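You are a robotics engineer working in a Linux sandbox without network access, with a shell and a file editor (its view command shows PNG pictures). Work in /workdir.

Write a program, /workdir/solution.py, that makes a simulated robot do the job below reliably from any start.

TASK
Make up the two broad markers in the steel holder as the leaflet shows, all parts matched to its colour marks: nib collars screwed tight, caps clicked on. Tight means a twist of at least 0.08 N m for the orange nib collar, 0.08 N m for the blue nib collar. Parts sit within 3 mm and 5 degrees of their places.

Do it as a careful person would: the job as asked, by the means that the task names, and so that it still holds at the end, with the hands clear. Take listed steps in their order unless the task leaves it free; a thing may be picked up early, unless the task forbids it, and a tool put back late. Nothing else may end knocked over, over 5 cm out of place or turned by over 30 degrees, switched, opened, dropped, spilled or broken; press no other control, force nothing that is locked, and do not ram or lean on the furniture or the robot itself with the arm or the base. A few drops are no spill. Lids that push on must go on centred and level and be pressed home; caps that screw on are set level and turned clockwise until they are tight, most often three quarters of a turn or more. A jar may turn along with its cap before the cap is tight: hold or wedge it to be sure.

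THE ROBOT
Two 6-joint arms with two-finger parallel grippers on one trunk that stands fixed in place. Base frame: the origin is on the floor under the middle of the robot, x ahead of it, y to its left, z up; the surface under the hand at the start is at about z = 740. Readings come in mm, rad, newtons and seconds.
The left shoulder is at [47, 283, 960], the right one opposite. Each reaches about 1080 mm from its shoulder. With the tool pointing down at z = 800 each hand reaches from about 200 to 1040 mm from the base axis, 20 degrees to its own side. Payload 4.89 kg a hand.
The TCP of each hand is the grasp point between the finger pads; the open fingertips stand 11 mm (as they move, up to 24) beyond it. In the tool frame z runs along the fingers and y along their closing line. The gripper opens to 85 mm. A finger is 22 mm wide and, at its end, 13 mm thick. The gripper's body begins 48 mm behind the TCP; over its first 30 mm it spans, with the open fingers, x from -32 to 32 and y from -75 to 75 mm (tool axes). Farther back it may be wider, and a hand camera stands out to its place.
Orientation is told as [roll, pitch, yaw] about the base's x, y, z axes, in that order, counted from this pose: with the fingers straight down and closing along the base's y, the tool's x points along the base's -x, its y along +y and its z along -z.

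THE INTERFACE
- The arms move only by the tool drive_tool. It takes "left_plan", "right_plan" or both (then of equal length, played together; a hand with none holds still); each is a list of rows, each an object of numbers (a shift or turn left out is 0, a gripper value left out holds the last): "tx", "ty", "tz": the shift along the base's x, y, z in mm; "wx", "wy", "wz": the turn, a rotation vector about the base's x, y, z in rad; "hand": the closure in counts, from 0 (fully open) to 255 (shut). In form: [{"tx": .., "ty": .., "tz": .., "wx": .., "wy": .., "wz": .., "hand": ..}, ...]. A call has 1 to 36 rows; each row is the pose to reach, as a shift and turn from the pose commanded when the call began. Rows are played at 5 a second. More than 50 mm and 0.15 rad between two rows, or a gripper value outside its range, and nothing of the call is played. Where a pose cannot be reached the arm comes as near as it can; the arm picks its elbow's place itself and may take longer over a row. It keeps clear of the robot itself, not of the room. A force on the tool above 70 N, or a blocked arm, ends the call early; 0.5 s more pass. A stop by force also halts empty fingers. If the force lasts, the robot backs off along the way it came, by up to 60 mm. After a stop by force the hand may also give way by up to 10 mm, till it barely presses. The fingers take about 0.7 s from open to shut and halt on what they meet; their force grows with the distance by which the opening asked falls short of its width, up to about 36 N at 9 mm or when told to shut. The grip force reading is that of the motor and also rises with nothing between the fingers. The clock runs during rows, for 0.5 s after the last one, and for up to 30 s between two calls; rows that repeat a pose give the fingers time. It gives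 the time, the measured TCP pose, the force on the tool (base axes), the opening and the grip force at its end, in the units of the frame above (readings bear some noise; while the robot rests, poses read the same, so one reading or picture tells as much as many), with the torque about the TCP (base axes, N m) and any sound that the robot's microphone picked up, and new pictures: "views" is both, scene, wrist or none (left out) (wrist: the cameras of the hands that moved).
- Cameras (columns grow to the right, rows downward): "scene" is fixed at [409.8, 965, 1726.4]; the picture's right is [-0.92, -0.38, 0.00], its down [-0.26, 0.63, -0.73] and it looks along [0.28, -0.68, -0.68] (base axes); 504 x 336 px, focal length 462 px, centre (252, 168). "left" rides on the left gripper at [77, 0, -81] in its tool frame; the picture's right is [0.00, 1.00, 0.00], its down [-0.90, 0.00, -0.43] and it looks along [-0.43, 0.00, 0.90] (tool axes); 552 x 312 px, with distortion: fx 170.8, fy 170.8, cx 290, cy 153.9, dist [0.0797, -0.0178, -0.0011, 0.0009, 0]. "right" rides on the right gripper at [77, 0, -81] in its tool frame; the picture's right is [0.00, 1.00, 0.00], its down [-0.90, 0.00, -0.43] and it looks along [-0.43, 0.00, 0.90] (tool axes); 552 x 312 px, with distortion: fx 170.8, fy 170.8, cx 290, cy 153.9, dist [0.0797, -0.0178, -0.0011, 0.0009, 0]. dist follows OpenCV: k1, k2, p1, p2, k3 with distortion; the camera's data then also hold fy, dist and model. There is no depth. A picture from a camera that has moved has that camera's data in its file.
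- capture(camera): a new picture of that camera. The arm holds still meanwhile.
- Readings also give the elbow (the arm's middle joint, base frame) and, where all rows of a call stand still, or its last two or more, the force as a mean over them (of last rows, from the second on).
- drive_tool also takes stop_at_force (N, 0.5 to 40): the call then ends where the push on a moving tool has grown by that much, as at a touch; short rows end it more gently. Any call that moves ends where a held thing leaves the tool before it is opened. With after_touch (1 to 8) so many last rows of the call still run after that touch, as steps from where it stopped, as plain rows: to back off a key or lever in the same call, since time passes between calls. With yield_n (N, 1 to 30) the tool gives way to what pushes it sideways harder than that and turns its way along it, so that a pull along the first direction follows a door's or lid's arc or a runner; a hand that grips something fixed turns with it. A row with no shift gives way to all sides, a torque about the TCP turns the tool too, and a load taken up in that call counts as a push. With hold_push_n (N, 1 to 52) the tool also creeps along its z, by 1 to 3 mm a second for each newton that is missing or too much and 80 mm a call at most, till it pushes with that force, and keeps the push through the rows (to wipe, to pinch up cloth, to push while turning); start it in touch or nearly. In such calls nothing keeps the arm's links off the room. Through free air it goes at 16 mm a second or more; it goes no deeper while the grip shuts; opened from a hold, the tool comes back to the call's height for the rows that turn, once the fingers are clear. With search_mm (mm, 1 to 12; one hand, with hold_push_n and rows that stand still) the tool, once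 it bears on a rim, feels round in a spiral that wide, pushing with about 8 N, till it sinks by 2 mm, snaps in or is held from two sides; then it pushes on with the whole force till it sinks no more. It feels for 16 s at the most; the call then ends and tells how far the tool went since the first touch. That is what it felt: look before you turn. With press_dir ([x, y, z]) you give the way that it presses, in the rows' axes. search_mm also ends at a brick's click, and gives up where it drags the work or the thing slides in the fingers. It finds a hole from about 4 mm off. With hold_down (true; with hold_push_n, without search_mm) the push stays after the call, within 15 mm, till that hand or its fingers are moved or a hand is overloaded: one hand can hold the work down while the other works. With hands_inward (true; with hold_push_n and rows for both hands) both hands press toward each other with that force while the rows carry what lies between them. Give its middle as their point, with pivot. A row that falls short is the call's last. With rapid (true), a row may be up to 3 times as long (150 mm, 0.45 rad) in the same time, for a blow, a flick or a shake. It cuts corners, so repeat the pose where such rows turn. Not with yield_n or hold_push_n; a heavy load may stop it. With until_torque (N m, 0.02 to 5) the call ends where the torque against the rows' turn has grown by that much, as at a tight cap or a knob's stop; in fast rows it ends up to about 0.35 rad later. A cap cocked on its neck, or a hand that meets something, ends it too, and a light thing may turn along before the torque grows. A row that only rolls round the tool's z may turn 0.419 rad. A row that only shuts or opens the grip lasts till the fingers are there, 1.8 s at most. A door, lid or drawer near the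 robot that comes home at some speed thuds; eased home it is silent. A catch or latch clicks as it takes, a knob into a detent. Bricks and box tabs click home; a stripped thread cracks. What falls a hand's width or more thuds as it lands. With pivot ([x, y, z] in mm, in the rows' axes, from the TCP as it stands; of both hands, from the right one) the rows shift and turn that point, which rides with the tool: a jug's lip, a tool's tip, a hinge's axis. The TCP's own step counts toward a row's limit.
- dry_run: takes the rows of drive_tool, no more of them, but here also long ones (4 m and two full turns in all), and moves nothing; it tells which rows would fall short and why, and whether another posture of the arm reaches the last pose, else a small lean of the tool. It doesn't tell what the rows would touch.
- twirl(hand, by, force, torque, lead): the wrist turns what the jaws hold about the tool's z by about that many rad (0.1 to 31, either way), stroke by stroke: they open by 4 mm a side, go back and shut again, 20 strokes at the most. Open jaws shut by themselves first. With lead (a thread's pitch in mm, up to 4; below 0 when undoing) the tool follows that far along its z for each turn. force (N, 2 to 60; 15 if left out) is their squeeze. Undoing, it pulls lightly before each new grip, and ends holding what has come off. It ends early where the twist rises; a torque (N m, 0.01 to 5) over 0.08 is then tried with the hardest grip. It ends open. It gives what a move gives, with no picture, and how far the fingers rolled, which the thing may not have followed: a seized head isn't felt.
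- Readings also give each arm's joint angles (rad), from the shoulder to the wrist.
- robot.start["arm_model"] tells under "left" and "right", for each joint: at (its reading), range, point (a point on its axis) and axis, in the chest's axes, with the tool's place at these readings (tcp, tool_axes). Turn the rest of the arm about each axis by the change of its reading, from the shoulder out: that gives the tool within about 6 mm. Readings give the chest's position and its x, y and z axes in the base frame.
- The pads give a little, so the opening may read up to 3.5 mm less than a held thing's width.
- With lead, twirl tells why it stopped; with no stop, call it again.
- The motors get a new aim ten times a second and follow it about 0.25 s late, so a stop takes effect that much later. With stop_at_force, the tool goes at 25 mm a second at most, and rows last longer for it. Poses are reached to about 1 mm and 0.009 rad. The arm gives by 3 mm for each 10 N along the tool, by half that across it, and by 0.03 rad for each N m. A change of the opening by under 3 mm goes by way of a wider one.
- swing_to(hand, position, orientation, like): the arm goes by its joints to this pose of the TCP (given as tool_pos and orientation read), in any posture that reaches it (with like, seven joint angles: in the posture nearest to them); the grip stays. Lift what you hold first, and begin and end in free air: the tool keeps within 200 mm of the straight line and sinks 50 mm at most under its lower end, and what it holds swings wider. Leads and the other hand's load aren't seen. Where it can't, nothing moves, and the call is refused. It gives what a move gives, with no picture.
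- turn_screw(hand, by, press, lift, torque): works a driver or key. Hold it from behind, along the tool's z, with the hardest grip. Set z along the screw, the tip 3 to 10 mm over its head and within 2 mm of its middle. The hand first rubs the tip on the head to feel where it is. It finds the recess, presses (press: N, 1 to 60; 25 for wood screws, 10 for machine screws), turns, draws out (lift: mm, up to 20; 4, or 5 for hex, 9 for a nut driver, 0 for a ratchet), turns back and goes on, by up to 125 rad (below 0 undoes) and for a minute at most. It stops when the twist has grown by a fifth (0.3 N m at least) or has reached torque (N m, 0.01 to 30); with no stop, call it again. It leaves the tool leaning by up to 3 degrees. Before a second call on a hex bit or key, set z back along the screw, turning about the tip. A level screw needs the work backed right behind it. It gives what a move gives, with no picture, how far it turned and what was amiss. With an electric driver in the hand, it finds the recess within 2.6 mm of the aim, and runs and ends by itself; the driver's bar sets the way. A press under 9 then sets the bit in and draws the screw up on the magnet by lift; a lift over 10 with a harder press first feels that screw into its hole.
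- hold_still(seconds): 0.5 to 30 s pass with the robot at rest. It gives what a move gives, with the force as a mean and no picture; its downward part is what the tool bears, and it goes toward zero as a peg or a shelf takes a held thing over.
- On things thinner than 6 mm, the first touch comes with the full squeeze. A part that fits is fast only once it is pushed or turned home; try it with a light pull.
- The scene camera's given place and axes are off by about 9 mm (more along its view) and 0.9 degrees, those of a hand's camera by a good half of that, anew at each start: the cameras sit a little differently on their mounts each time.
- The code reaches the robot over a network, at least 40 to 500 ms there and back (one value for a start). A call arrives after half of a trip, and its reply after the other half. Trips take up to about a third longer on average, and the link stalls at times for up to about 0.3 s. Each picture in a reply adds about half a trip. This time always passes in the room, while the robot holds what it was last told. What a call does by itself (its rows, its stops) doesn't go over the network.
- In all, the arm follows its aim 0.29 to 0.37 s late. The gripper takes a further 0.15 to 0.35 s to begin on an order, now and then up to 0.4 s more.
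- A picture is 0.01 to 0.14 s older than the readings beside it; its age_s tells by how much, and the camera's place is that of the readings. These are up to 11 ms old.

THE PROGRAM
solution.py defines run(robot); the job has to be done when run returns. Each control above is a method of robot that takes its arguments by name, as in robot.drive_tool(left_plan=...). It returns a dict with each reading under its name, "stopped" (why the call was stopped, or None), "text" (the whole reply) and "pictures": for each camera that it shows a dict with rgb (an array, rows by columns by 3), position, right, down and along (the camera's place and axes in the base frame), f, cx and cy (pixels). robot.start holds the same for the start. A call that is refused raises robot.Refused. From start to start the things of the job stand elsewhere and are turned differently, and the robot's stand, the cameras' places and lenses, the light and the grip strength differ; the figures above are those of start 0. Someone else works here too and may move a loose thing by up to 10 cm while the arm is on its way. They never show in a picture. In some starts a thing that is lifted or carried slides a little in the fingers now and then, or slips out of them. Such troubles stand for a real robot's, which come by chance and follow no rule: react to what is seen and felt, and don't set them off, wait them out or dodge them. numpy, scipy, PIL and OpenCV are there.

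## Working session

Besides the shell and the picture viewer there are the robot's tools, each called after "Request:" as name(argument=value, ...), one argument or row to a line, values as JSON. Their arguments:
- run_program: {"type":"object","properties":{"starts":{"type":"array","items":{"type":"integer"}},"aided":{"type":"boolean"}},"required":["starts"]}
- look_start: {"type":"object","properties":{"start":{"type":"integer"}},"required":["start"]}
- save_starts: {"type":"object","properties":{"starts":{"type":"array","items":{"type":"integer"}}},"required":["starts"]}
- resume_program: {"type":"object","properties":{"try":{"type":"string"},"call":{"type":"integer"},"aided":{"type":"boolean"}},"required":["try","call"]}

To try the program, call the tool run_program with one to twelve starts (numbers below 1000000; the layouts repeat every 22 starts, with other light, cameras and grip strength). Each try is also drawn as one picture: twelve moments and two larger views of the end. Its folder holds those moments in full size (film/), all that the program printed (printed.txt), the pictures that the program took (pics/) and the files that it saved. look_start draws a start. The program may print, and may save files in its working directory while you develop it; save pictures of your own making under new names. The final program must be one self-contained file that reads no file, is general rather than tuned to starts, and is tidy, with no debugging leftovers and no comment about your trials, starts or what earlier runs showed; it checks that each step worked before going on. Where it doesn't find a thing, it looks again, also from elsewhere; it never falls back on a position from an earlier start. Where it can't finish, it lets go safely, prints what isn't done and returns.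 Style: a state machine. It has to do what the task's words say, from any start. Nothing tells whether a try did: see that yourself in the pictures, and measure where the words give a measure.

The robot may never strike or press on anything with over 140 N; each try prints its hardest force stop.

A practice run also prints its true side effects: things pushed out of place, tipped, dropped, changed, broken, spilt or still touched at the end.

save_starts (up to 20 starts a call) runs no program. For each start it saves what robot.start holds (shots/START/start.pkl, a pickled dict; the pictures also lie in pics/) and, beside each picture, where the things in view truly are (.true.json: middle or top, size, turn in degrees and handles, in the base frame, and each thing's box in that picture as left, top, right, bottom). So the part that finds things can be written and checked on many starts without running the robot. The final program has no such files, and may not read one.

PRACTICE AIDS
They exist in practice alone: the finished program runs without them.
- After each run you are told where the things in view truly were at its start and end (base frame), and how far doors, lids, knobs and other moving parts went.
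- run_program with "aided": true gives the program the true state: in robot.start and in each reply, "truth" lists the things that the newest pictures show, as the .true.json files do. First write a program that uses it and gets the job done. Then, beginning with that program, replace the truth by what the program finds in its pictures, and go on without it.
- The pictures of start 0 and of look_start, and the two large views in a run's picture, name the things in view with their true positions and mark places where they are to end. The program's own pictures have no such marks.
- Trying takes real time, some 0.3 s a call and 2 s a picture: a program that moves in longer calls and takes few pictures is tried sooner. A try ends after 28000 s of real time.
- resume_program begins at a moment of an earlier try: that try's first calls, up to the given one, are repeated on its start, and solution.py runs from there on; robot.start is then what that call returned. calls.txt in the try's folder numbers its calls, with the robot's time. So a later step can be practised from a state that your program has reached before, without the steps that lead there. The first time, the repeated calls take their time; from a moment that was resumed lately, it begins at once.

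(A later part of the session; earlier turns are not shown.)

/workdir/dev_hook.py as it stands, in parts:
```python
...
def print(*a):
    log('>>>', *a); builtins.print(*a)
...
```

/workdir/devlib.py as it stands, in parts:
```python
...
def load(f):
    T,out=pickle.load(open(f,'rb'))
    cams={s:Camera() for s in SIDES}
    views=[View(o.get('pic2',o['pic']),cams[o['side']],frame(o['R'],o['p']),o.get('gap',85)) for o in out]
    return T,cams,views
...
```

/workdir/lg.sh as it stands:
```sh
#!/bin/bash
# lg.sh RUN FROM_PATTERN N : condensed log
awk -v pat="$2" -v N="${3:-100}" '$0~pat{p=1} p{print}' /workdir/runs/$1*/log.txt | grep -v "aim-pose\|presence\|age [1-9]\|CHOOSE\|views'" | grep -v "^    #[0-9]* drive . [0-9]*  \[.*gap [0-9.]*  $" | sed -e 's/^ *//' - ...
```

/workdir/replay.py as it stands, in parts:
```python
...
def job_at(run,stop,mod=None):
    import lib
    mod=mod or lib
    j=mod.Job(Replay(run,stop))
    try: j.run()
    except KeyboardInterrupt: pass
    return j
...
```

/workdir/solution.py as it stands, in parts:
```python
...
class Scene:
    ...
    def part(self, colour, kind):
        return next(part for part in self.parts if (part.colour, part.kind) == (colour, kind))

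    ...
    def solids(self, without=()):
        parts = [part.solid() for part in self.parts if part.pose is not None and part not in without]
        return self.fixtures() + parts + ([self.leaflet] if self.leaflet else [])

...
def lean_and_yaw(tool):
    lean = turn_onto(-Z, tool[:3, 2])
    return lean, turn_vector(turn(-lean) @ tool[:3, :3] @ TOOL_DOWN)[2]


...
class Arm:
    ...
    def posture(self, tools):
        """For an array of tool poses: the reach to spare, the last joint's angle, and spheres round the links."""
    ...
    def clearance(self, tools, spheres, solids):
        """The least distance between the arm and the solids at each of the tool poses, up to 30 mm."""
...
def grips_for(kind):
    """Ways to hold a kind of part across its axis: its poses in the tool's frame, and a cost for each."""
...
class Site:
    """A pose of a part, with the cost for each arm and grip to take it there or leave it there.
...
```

Request:
run_program(
  starts=[9,10,11,12,13,14,15,16],
  aided=true,
)

```text
start 9: the program ran to its end; ended at 813 s after 296 calls; force stops 0; side effects: none; picture: runs/017_start9/film.png
truly, at the start (base frame, mm): orange marker barrel middle [647.0, -89.0, 793.0], turned -164.0 degrees; orange ink cartridge middle [841.0, -57.0, 798.0], turned -90.0 degrees; blue marker barrel middle [962.0, 78.0, 756.0], turned -171.0 degrees; blue ink cartridge middle [841.0, 7.0, 798.0], turned -90.0 degrees; orange nib collar middle [877.0, 272.0, 753.0], turned -154.0 degrees; orange broad marker cap middle [620.0, -149.0, 758.0], turned -161.0 degrees; blue nib collar middle [802.0, -303.0, 767.0], turned -150.0 degrees; blue broad marker cap middle [783.0, 299.0, 758.0], turned 135.0 degrees; steel marker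 holder middle [726.0, -25.0, 766.0], turned -90.0 degrees; marker project board middle [766.0, -25.0, 757.0], turned -90.0 degrees
truly, at the end (base frame, mm): orange marker barrel middle [727.0, 15.0, 801.0], turned 179.0 degrees; blue marker barrel middle [725.0, -66.0, 801.0], turned 90.0 degrees; orange nib collar middle [727.0, 15.0, 863.0], turned 102.0 degrees; orange broad marker cap middle [727.0, 15.0, 879.0], turned -163.0 degrees; blue nib collar middle [725.0, -66.0, 863.0], turned -136.0 degrees; blue broad marker cap middle [725.0, -66.0, 879.0], turned 127.0 degrees
the blue collar is no longer where it was
both markers are made up
clock 813 calls 296 pics 68 cpu 96

start 10: the program ran to its end; ended at 894 s after 280 calls; force stops 0; side effects: none; picture: runs/017_start10/film.png
truly, at the start (base frame, mm): orange marker barrel middle [654.0, 171.0, 793.0], turned -75.0 degrees; orange ink cartridge middle [841.0, -57.0, 798.0], turned -90.0 degrees; blue marker barrel middle [825.0, 267.0, 785.0], turned -175.0 degrees; blue ink cartridge middle [841.0, 7.0, 798.0], turned -90.0 degrees; orange nib collar middle [877.0, 6.0, 775.0], turned -174.0 degrees; orange broad marker cap middle [823.0, 60.0, 766.0], turned 78.0 degrees; blue nib collar middle [761.0, -313.0, 767.0], turned 112.0 degrees; blue broad marker cap middle [618.0, -6.0, 762.0], turned -128.0 degrees; steel marker holder middle [726.0, -25.0, 766.0], turned -90.0 degrees; marker project board middle [766.0, -25.0, 757.0], turned -90.0 degrees
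truly, at the end (base frame, mm): orange marker barrel middle [726.0, 14.0, 801.0], turned -90.0 degrees; blue marker barrel middle [725.0, -66.0, 801.0], turned 89.0 degrees; orange nib collar middle [726.0, 14.0, 863.0], turned -168.0 degrees; orange broad marker cap middle [726.0, 14.0, 879.0], turned 144.0 degrees; blue nib collar middle [725.0, -66.0, 863.0], turned 123.0 degrees; blue broad marker cap middle [725.0, -66.0, 879.0], turned -135.0 degrees
transfer: the orange cartridge left the fingers
the orange cap is no longer where it was
both markers are made up
clock 893 calls 280 pics 68 cpu 109

start 11: the program ran to its end; ended at 800 s after 250 calls; force stops 0; side effects: none; picture: runs/017_start11/film.png
truly, at the start (base frame, mm): orange marker barrel middle [929.0, 147.0, 785.0], turned 9.0 degrees; orange ink cartridge middle [841.0, -7.0, 798.0], turned -90.0 degrees; blue marker barrel middle [640.0, 107.0, 793.0], turned -107.0 degrees; blue ink cartridge middle [841.0, 57.0, 798.0], turned -90.0 degrees; orange nib collar middle [805.0, 247.0, 775.0], turned 6.0 degrees; orange broad marker cap middle [889.0, 13.0, 766.0], turned 179.0 degrees; blue nib collar middle [784.0, -110.0, 775.0], turned -115.0 degrees; blue broad marker cap middle [854.0, -160.0, 766.0], turned 158.0 degrees; steel marker holder middle [726.0, 25.0, 766.0], turned -90.0 degrees
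truly, at the end (base frame, mm): orange marker barrel middle [723.0, 64.0, 801.0], turned -1.0 degrees; blue marker barrel middle [723.0, -16.0, 801.0], turned 180.0 degrees; orange nib collar middle [723.0, 64.0, 863.0], turned 15.0 degrees; orange broad marker cap middle [723.0, 64.0, 879.0], turned -166.0 degrees; blue nib collar middle [723.0, -16.0, 863.0], turned -134.0 degrees; blue broad marker cap middle [723.0, -16.0, 879.0], turned 144.0 degrees
both markers are made up
clock 800 calls 250 pics 63 cpu 92

start 12: the program ran to its end; ended at 697 s after 232 calls; force stops 0; side effects: none; picture: runs/017_start12/film.png
truly, at the start (base frame, mm): orange marker barrel middle [766.0, 217.0, 793.0], turned 11.0 degrees; orange ink cartridge middle [841.0, 43.0, 798.0], turned -90.0 degrees; blue marker barrel middle [771.0, 282.0, 793.0], turned 17.0 degrees; blue ink cartridge middle [841.0, 107.0, 798.0], turned -90.0 degrees; orange nib collar middle [718.0, 394.0, 767.0], turned 23.0 degrees; orange broad marker cap middle [667.0, 52.0, 766.0], turned 87.0 degrees; blue nib collar middle [789.0, 37.0, 775.0], turned -178.0 degrees; blue broad marker cap middle [801.0, 115.0, 766.0], turned -87.0 degrees; steel marker holder middle [726.0, 75.0, 766.0], turned -90.0 degrees; marker project board middle [766.0, 75.0, 757.0], turned -90.0 degrees
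truly, at the end (base frame, mm): orange marker barrel middle [726.0, 115.0, 801.0], turned 88.0 degrees; blue marker barrel middle [726.0, 35.0, 801.0], turned -92.0 degrees; orange nib collar middle [726.0, 115.0, 863.0], turned 13.0 degrees; orange broad marker cap middle [726.0, 115.0, 879.0], turned 104.0 degrees; blue nib collar middle [726.0, 35.0, 863.0], turned 178.0 degrees; blue broad marker cap middle [726.0, 35.0, 879.0], turned 82.0 degrees
both markers are made up
clock 697 calls 232 pics 63 cpu 97

start 13: the program ran to its end; ended at 805 s after 257 calls; force stops 0; side effects: none; picture: runs/017_start13/film.png
truly, at the start (base frame, mm): orange marker barrel middle [879.0, -283.0, 756.0], turned 179.0 degrees; orange ink cartridge middle [891.0, -7.0, 798.0], turned -90.0 degrees; blue marker barrel middle [715.0, 205.0, 793.0], turned -64.0 degrees; blue ink cartridge middle [891.0, 57.0, 798.0], turned -90.0 degrees; orange nib collar middle [917.0, 116.0, 775.0], turned -102.0 degrees; orange broad marker cap middle [973.0, -15.0, 758.0], turned 42.0 degrees; blue nib collar middle [866.0, -86.0, 775.0], turned -78.0 degrees; blue broad marker cap middle [915.0, 278.0, 755.0], turned 3.0 degrees; steel marker holder middle [776.0, 25.0, 766.0], turned -90.0 degrees
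truly, at the end (base frame, mm): orange marker barrel middle [774.0, 66.0, 801.0], turned -92.0 degrees; blue marker barrel middle [774.0, -14.0, 801.0], turned 179.0 degrees; orange nib collar middle [774.0, 66.0, 863.0], turned -138.0 degrees; orange broad marker cap middle [774.0, 66.0, 879.0], turned 30.0 degrees; blue nib collar middle [774.0, -14.0, 863.0], turned -92.0 degrees; blue broad marker cap middle [774.0, -14.0, 879.0], turned -48.0 degrees
both markers are made up
clock 804 calls 257 pics 63 cpu 88

start 14: the program ran to its end; ended at 750 s after 250 calls; force stops 0; side effects: none; picture: runs/017_start14/film.png
truly, at the start (base frame, mm): orange marker barrel middle [610.0, -100.0, 785.0], turned -126.0 degrees; orange ink cartridge middle [841.0, -57.0, 798.0], turned -90.0 degrees; blue marker barrel middle [830.0, 82.0, 793.0], turned 76.0 degrees; blue ink cartridge middle [841.0, 7.0, 798.0], turned -90.0 degrees; orange nib collar middle [660.0, 182.0, 775.0], turned -92.0 degrees; orange broad marker cap middle [761.0, -178.0, 766.0], turned -74.0 degrees; blue nib collar middle [932.0, 48.0, 767.0], turned 77.0 degrees; blue broad marker cap middle [772.0, 114.0, 766.0], turned 113.0 degrees; steel marker holder middle [726.0, -25.0, 766.0], turned -90.0 degrees
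truly, at the end (base frame, mm): orange marker barrel middle [727.0, 15.0, 801.0], turned -91.0 degrees; blue marker barrel middle [726.0, -65.0, 801.0], turned -2.0 degrees; orange nib collar middle [727.0, 15.0, 863.0], turned -76.0 degrees; orange broad marker cap middle [727.0, 15.0, 879.0], turned -82.0 degrees; blue nib collar middle [726.0, -65.0, 863.0], turned 98.0 degrees; blue broad marker cap middle [726.0, -65.0, 879.0], turned 125.0 degrees
both markers are made up
clock 750 calls 250 pics 63 cpu 95

start 15: the program ran to its end; ended at 747 s after 236 calls; force stops 0; side effects: mk cap blue on the floor; picture: runs/017_start15/film.png
truly, at the start (base frame, mm): orange marker barrel middle [798.0, 38.0, 793.0], turned -109.0 degrees; orange ink cartridge middle [841.0, 43.0, 798.0], turned -90.0 degrees; blue marker barrel middle [675.0, 248.0, 793.0], turned -108.0 degrees; blue ink cartridge middle [841.0, 107.0, 798.0], turned -90.0 degrees; orange nib collar middle [609.0, 122.0, 767.0], turned 103.0 degrees; orange broad marker cap middle [795.0, -37.0, 766.0], turned -80.0 degrees; blue nib collar middle [724.0, -60.0, 775.0], turned -28.0 degrees; blue broad marker cap middle [725.0, 366.0, 758.0], turned 70.0 degrees; steel marker holder middle [726.0, 75.0, 766.0], turned -90.0 degrees
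truly, at the end (base frame, mm): orange marker barrel middle [726.0, 115.0, 801.0], turned -92.0 degrees; blue marker barrel middle [725.0, 34.0, 801.0], turned 179.0 degrees; orange nib collar middle [726.0, 115.0, 863.0], turned 116.0 degrees; orange broad marker cap middle [726.0, 115.0, 879.0], turned -75.0 degrees; blue nib collar middle [725.0, 34.0, 863.0], turned 7.0 degrees; blue broad marker cap middle [400.0, 514.0, 18.0], turned 30.0 degrees
transfer: the blue cap left the fingers
the blue cap is nowhere to be seen
not done: blue cap
clock 746 calls 236 pics 71 cpu 95

start 16: the program ran to its end; ended at 537 s after 219 calls; force stops 0; side effects: none; picture: runs/017_start16/film.png
truly, at the start (base frame, mm): orange marker barrel middle [655.0, -197.0, 793.0], turned -2.0 degrees; orange ink cartridge middle [841.0, -7.0, 798.0], turned -90.0 degrees; blue marker barrel middle [942.0, 49.0, 756.0], turned 128.0 degrees; blue ink cartridge middle [841.0, 57.0, 798.0], turned -90.0 degrees; orange nib collar middle [723.0, 237.0, 775.0], turned 5.0 degrees; orange broad marker cap middle [653.0, 174.0, 766.0], turned 121.0 degrees; blue nib collar middle [612.0, 111.0, 767.0], turned 7.0 degrees; blue broad marker cap middle [852.0, 114.0, 766.0], turned 149.0 degrees; steel marker holder middle [726.0, 25.0, 766.0], turned -90.0 degrees
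truly, at the end (base frame, mm): orange marker barrel middle [726.0, 64.0, 801.0], turned 0.0 degrees; orange ink cartridge middle [841.0, -7.0, 798.0], turned -90.0 degrees; blue marker barrel middle [942.0, 49.0, 756.0], turned 128.0 degrees; blue ink cartridge middle [840.0, 57.0, 798.0], turned -41.0 degrees; orange nib collar middle [723.0, 237.0, 775.0], turned 5.0 degrees; orange broad marker cap middle [653.0, 174.0, 766.0], turned 121.0 degrees; blue nib collar middle [612.0, 111.0, 767.0], turned 7.0 degrees; blue broad marker cap middle [852.0, 114.0, 766.0], turned 149.0 degrees
the blue cartridge has slid in the fingers
not done: blue barrel, orange cartridge, blue cartridge, orange collar, blue collar, orange cap, blue cap
clock 536 calls 219 pics 49 cpu 158
```

```bash
cd /workdir; ./lg.sh 017_start15 'EXAMINE blue cap' 40 | grep -v "^= [ob][a-z]* [bc][ao][rl]" | cut -c1-170; grep -A8 "TRANSFER blue cap" runs/017_start15/log.txt | cut -c1-200; python3 - <<'E'
import pickle,numpy as np
rec=pickle.load(open('/workdir/runs/017_start15/rec.pkl','rb'))
for i,r in enumerate(rec):
    if not isinstance(r,str) and 'left the tool' in r['text']:
        print(r['text']);print([ {k:round(v,2) for k,v in x.items()} for x in r['kw']['left_plan']]);print([t for t in r['truth'] if 'cap' in t['name']])
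E
```

```text
[634s cpu 84] EXAMINE blue cap
.refine blue cap 0.90 [724.1 366.2 758.7]
.open_end 0.27
.open_end 0.27
= blue cap b-t [-0.9  0.2  0.7] tilt 0/0 age 0
.adopt left cost 0.5 take[lean 0 az 0 yaw 8 z 778] leave[lean 0 az 0 yaw -1 z 898] SEAT
[639s cpu 86] APPROACH blue cap
.refine blue cap 0.82 [724.4 366.  758.7]
.refine blue cap 0.88 [724.4 365.9 758.7]
.open_end 0.27
= blue cap b-t [-0.6 -0.1  0.7] tilt 0/0 age 0
[648s cpu 86] GRASP blue cap
#200 drive l 8 {'stop_a': 5} [724.4 366.4 778.4] f [-0.1  0.7  0.2] gap 44.2  
= blue cap b-t [-0.6 -0.1 -0.3] tilt 0/0 age 0
[653s cpu 86] TRANSFER blue cap
#203 drive l 15  [756.6 100.5 957. ] f [-0.9 -0.3 -0.7] gap 0.1 heard: thud |  12 (left: the held thing left the tool 
= blue cap b-t [104.4 153.9   0.7] tilt 0/95 age 0
>>> transfer: the blue cap left the fingers
[658s cpu 87] RECOVER blue cap
#204 drive l 1  [756.9 101.  956.7] f [0.3 0.1 0.1] gap 44.5 heard: thud 
[659s cpu 87] LOCATE blue cap
= orange cap b-t [-0.5 -0.1 -0.2] tilt 0/0 age 0
[664s cpu 87] LOCATE blue cap
= orange cap b-t [-0.5 -0.1 -0.2] tilt 0/0 age 0
[670s cpu 87] LOCATE blue cap
.find_part blue cap views 2 None
[653s cpu 86] TRANSFER blue cap
    #202 drive l 4  [724.5 366.2 798.9] f [-0.2 -0.3  0.5] gap 30.0  
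    #203 drive l 15  [756.6 100.5 957. ] f [-0.9 -0.3 -0.7] gap 0.1 heard: thud | stopped in row 12 (left hand): the held thing left the tool 
      = blue cap belief-truth [104.4 153.9   0.7] tilt 0/95 age 0
      = aim-pose [0. 0. 0.]
>>> transfer: the blue cap left the fingers
[658s cpu 87] RECOVER blue cap
    #204 drive l 1  [756.9 101.  956.7] f [0.3 0.1 0.1] gap 44.5 heard: thud 
      = aim-pose [0. 0. 0.]
clock: 657.5
left_tool_pos: [756.6, 100.5, 957.0]
left_orientation: [0.007, 0.002, 0.012]
left_force: [-0.9, -0.3, -0.7]
left_moment: [-0.03, -0.03, 0.02]
left_finger_gap: 0.1
left_gripper_force: 30.0
left_joint angles: [0.257, 0.698, 0.0, 1.094, 1.789, 1.578, 0.269]
left_elbow: [325.5, 345.9, 1285.7]
right_tool_pos: [519.5, -470.2, 1011.2]
right_orientation: [0.0, -0.004, 0.002]
right_force: [0.2, 0.3, -0.1]
right_moment: [-0.03, -0.03, 0.02]
right_finger_gap: 85.0
right_gripper_force: 0.1
right_joint angles: [-0.403, -0.063, 0.0, 1.976, 1.915, 1.569, -0.405]
right_elbow: [41.1, -401.0, 1384.1]
left joints allow a turn about the tool's z of: [3.316, -2.793]
chest position: [-0.3, 0.1, 960.0]
chest axes: [[1.0, -0.0008, 0.0004], [0.0008, 1.0, -0.0005], [-0.0004, 0.0005, 1.0]]
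heard: thud
stopped in row 12 (left hand): the held thing left the tool; the commanded pose is now the measured one
[{'tx': 1.89, 'ty': -15.58, 'tz': 1.76, 'wx': 0.0, 'wy': 0.0, 'wz': -0.01}, {'tx': 5.52, 'ty': -45.47, 'tz': 10.74, 'wx': -0.0, 'wy': 0.0, 'wz': -0.02}, {'tx': 9.87, 'ty': -81.36, 'tz': 28.91, 'wx': -0.0, 'wy': 0.0, 'wz': -0.04}, {'tx': 14.19, 'ty': -116.95, 'tz': 47.73, 'wx': -0.0, 'wy': 0.0, 'wz': -0.05}, {'tx': 16.93, 'ty': -139.51, 'tz': 79.04, 'wx': -0.0, 'wy': 0.0, 'wz': -0.06}, {'tx': 20.43, 'ty': -168.3, 'tz': 100.26, 'wx': -0.0, 'wy': 0.0, 'wz': -0.07}, {'tx': 22.86, 'ty': -188.37, 'tz': 128.55, 'wx': -0.0, 'wy': 0.0, 'wz': -0.08}, {'tx': 25.7, 'ty': -211.77, 'tz': 157.11, 'wx': -0.0, 'wy': 0.0, 'wz': -0.09}, {'tx': 30.58, 'ty': -251.97, 'tz': 157.11, 'wx': -0.0, 'wy': 0.0, 'wz': -0.11}, {'tx': 34.49, 'ty': -284.13, 'tz': 157.11, 'wx': -0.0, 'wy': 0.0, 'wz': -0.12}, {'tx': 37.39, 'ty': -308.04, 'tz': 154.8, 'wx': -0.0, 'wy': 0.0, 'wz': -0.13}, {'tx': 39.34, 'ty': -324.12, 'tz': 154.8, 'wx': -0.0, 'wy': 0.0, 'wz': -0.14}, {'tx': 40.32, 'ty': -332.16, 'tz': 154.8, 'wx': -0.0, 'wy': 0.0, 'wz': -0.14}, {'tx': 40.32, 'ty': -332.16, 'tz': 154.8, 'wx': -0.0, 'wy': 0.0, 'wz': -0.14}, {'tx': 40.32, 'ty': -332.16, 'tz': 154.8, 'wx': -0.0, 'wy': 0.0, 'wz': -0.14}]
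[{'name': 'orange broad marker cap', 'centre': [726.0, 115.0, 879.0], 'size': [30.0, 30.0, 37.0], 'yaw': -75.0, 'tilt': 0, 'foot_top_z': [860.0, 897.0]}, {'name': 'blue broad marker cap', 'centre': [620.0, 212.0, 758.0], 'size': [30.0, 30.0, 37.0], 'yaw': 166.0, 'tilt': 95, 'foot_top_z': [737.0, 778.0]}]
```

```bash
cd /workdir && ./lg.sh 017_start16 'INSPECT orange barrel' 60 | cut -c1-170; grep -n "find_part blue barrel" runs/017_start16/log.txt
```

```text
[150s cpu 36] INSPECT orange barrel
.best_fit n=8 share 0.83
.fit_in_seat 0.83 over 0.7 at [725.8  64.4 757. ]
= orange barrel b-t [-0.2  0.4  1. ] tilt 0/0 age 0
.adopt none
[166s cpu 45] MAKE_ROOM blue barrel
.adopt left cost 0.3 take[lean 0 az 0 yaw -54 z 847] leave[lean 0 az 0 yaw -45 z 847] rest [842.  57. 750.] ax [0. 0. 1.]
= blue cartridge b-t [ 0.6 -0.3 -0.2] tilt 0/0 age 0
[166s cpu 51] APPROACH blue cartridge
.refine blue cartridge 0.79 [841.2  56.6 797.8]
.refine blue cartridge 0.90 [841.3  56.6 797.8]
.refine blue barrel 0.82 [942.7  49.3 756.5]
.refine orange cartridge 0.96 [841.4  -7.3 797.8]
.refine blue cap 0.93 [852.6 113.7 766.8]
= blue cartridge b-t [ 0.3 -0.4 -0.2] tilt 0/0 age 0
[187s cpu 53] GRASP blue cartridge
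#67 drive l 8 {'stop_a': 5} [841.5  57.  846.1] f [-0.3  0.   1. ] gap 27.5  
= blue cartridge b-t [ 0.3 -0.4 -0.2] tilt 0/0 age 0
[194s cpu 53] TRANSFER blue cartridge
.see_grip 0.71 middle [-0.1 -0.3 45.6] pitch 0.2
.best_fit n=12 share 0.72
.see_grip 0.72 middle [-0.1 -0.3 47.2] pitch 0.2
.best_fit n=22 share 0.75
.see_grip 0.75 middle [-3.5 -0.4 66.6] pitch 4.9
.update_grip 2.6 grip [-0.1 -0.3 45.6]
= blue cartridge b-t [0.6 0.6 2.7] tilt 0/0 age 0
[199s cpu 54] LOWER blue cartridge
#73 drive l 6 {'stop_a': 4} [842.   57.8 871.6] f [-0.9 -0.5 -0.5] gap 12.9  
#76 drive l 15 {'stop_a': 4} [840.6  56.9 846.3] f [ 0.1  0.8 -0.8] gap 12.9  14 (left: touch 
= blue cartridge b-t [ 0.9 -0.1  2.8] tilt 0/0 age 0
[208s cpu 54] RELEASE blue cartridge
= blue cartridge b-t [ 0.9 -0.1 -0.2] tilt 0/0 age 0
.adopt none
[209s cpu 61] MAKE_ROOM blue barrel
.adopt left cost 0.3 take[lean 0 az 0 yaw -42 z 847] leave[lean 0 az 0 yaw -45 z 847] rest [842.  57. 750.] ax [0. 0. 1.]
= blue cartridge b-t [ 0.9 -0.1 -0.2] tilt 0/0 age 0
[209s cpu 66] APPROACH blue cartridge
.refine blue cartridge 0.79 [840.8  56.5 797.8]
.refine blue cartridge 0.90 [840.8  56.6 797.8]
.refine blue barrel 0.83 [942.7  49.2 756.5]
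.refine orange cartridge 0.95 [841.4  -7.3 797.8]
.refine blue cap 0.93 [852.7 113.6 766.8]
= blue cartridge b-t [ 0.8 -0.4 -0.2] tilt 0/0 age 0
[228s cpu 67] GRASP blue cartridge
#83 drive l 8 {'stop_a': 5} [841.1  57.4 846.1] f [ 0.6 -0.2  0.1] gap 27.8  
= blue cartridge b-t [ 0.8 -0.4 -0.2] tilt 0/0 age 0
[235s cpu 67] TRANSFER blue cartridge
.see_grip 0.69 middle [ 0.2  0.1 46.5] pitch 0.1
.best_fit n=12 share 0.74
.see_grip 0.74 middle [ 0.2  0.1 74.7] pitch 0.1
.best_fit n=22 share 0.76
.see_grip 0.76 middle [-2.   0.1 60.1] pitch 3.5
.update_grip 25.4 grip [ 0.2  0.1 74.7]
>>> the blue cartridge has slid in the fingers
.adopt left cost 0.1 take[lean 0 az 0 yaw -14 z 897] leave[lean 0 az 0 yaw -15 z 873] rest [842.  57. 750.] ax [0. 0. 1.]
= blue cartridge b-t [  0.8   0.1 -25.5] tilt 0/1 age 0
[239s cpu 70] LOWER blue cartridge
#91 drive l 6 {'stop_a': 4} [841.   55.5 900.7] f [-1.  -0.7 -0.7] gap 13.0  
#94 drive l 15 {'stop_a': 4} [842.   56.8 868.5] f [-1.3 -1.3 -1.1] gap 13.0  
= blue cartridge b-t [ -0.4   0.1 -25.5] tilt 0/0 age 0
41:      .find_part blue barrel views 16 (array([942.7,  49.3, 756.5]), array([ 1. , -0.1,  0. ]))
```

View /workdir/runs/017_start16/film.png

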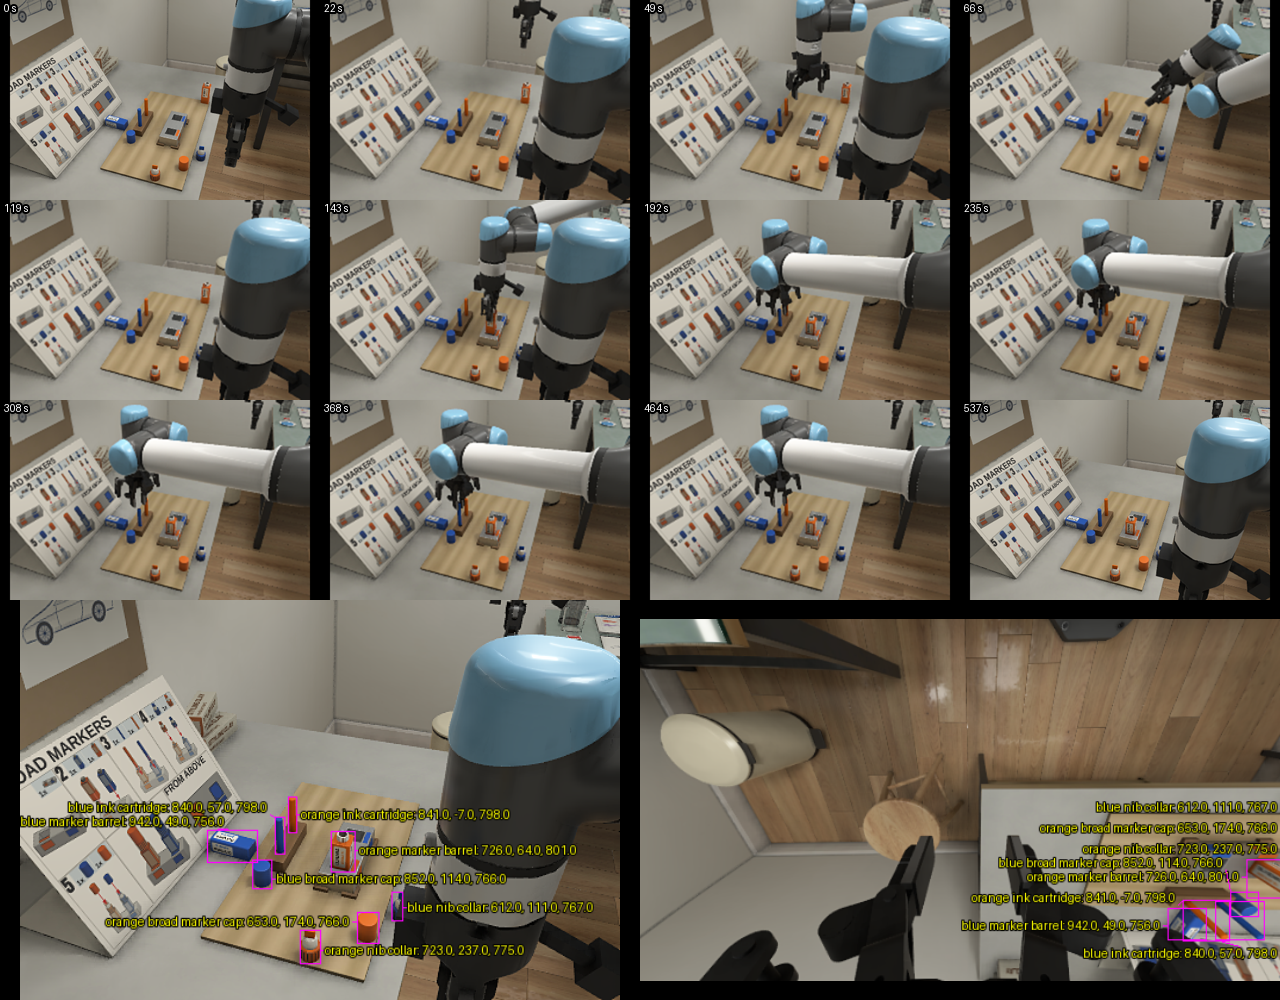

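```bash
cd /workdir && cp solution.py tmp/sol_017.py; python3 collect.py 017_start16 017_start9 017_start10 017_start11 > /dev/null & python3 collect.py 017_start12 017_start13 017_start14 017_start15 >/dev/null; wait; cat > t19.py <<'E'
from t15 import *
from devlib import describe
import time
job=job_at('017_start16',61)
s=job.scene;p=s.part('blue','barrel');print(s.leaflet,p.pose)
print(pickle.load(open('runs/017_start16/rec.pkl','rb'))[0]['arm_model']['left']['range'])
grips,gc=grips_for('barrel');solids=s.solids([p])
lib.ROLL_LIMIT=3.2
site=Site(p.pose,p.shape,grips,job.crew.arms,solids,70)
out=[]
for a,arm in enumerate(job.crew.arms):
    for g,k in zip(*np.nonzero(np.isfinite(site.costs[a]))):
        T=site.tools[g,k];cl=[arm.clearance(T[None],site.spheres,[x])[0] for x in solids]
        sp,roll,_=arm.posture(T)
        out.append((min(cl),arm.side,int(np.argmin(cl)),round(float(sp)),round(float(roll),2),np.degrees(np.linalg.norm(lean_and_yaw(T)[0])).round(),T[:3,3].round(),gc[g].round(1)))
out.sort(key=lambda o:-o[0]);seen=collections.Counter()
for o in out:
    key=(o[1],abs(o[4])>2,o[5]);seen[key]+=1
    if seen[key]<3 and o[0]>-12: print(o)
E
python3 t19.py
```

```text
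Leaflet(centre=array([1086.55,  115.54,  740.33]), yaw=np.float64(-0.020261465669553603), half=(97.0, 212.0), top=np.float64(1007.3329827071461), rounding=0.0) [[  0.     0.06   1.   897.76]
 [ -0.     1.    -0.06  52.  ]
 [ -1.     0.     0.   756.5 ]
 [  0.     0.     0.     1.  ]]
[[-2.96706, 2.96706], [-1.65806, 1.95477], [0.0, 0.0], [0.03491, 2.86234], [-1.15192, 4.76475], [-2.96706, 2.96706], [-3.05433, 3.05433]]
(np.float64(12.356161692872888), 'left', 0, 10, 2.94, np.float64(15.0), array([954.,  49., 778.]), np.float64(2.6))
(np.float64(12.356161692872888), 'left', 0, 6, 2.94, np.float64(15.0), array([959.,  48., 778.]), np.float64(2.6))
(np.float64(3.383687453683084), 'left', 7, 41, 2.95, np.float64(30.0), array([970.,  48., 773.]), np.float64(2.3))
(np.float64(2.7609218527852235), 'left', 7, 42, 2.95, np.float64(30.0), array([968.,  48., 776.]), np.float64(2.8))
(np.float64(-4.822330960803301), 'right', 7, 23, -2.72, np.float64(30.0), array([930.,  50., 773.]), np.float64(1.0))
(np.float64(-4.889730678554757), 'left', 7, 20, -0.2, np.float64(15.0), array([944.,  49., 778.]), np.float64(2.6))
(np.float64(-5.059611827355871), 'left', 7, 19, -0.2, np.float64(15.0), array([945.,  49., 775.]), np.float64(0.5))
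(np.float64(-5.61796721273244), 'left', 7, 58, -0.19, np.float64(30.0), array([952.,  49., 779.]), np.float64(4.5))
(np.float64(-5.61796721273244), 'right', 7, 5, 0.41, np.float64(30.0), array([952.,  49., 779.]), np.float64(4.5))
(np.float64(-5.767615214473745), 'right', 7, 25, -2.72, np.float64(30.0), array([928.,  50., 776.]), np.float64(3.2))
(np.float64(-6.23101233689958), 'left', 7, 56, -0.19, np.float64(30.0), array([953.,  49., 776.]), np.float64(1.8))
(np.float64(-6.23101233689958), 'right', 7, 4, 0.41, np.float64(30.0), array([953.,  49., 776.]), np.float64(1.8))
(np.float64(-6.958614564454599), 'right', 5, 49, -2.77, np.float64(45.0), array([927.,  50., 775.]), np.float64(3.3))
(np.float64(-7.232004742309008), 'right', 7, 47, -2.77, np.float64(45.0), array([930.,  50., 777.]), np.float64(4.4))
(np.float64(-8.069634789148068), 'right', 7, 49, 0.37, np.float64(45.0), array([927.,  50., 775.]), np.float64(3.3))
(np.float64(-8.42125627756943), 'right', 7, 53, 0.38, np.float64(45.0), array([921.,  51., 770.]), np.float64(3.1))
```

```bash
cd /workdir && ls && wc -l src/*.py && cat build.sh
```

```text
base.py
build.sh
cal1.py
collect.py
data
dev_hook.py
devlib.py
e1.py
e2.py
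e3.py
e4.py
e5.py
e6.py
e7.py
ed1.py
ed2.py
ed3.py
ed4.py
edit.py
kin.py
lg.sh
lib.py
lib0.py
pics
replay.py
runs
sheet.py
shots
show_truth.py
solution.py
src
src_bak_ctx3
start0
t1.py
t10.py
t11.py
t12.py
t13.py
t14.py
t15.py
t16.py
t17.py
t18.py
t19.py
t2.py
t3.py
t4.py
t5.py
t6.py
t7.py
t8.py
t9.py
tmp
   95 src/a_head.py
  203 src/b_shapes.py
  245 src/c_view.py
   91 src/d_fit.py
  270 src/e_scene.py
  245 src/f_arm.py
  174 src/g_plan.py
   72 src/h_crew.py
  413 src/i_job.py
 1808 total
#!/bin/bash
# ./build.sh        -> lib.py, and solution.py with the development wrapper
# ./build.sh final  -> solution.py without it
cd /workdir; cat src/[a-y]_*.py > lib.py
if [ "$1" = final ]; then cp lib.py solution.py; else cat lib.py dev_hook.py > solution.py; fi
python3 -c "import solution"
```

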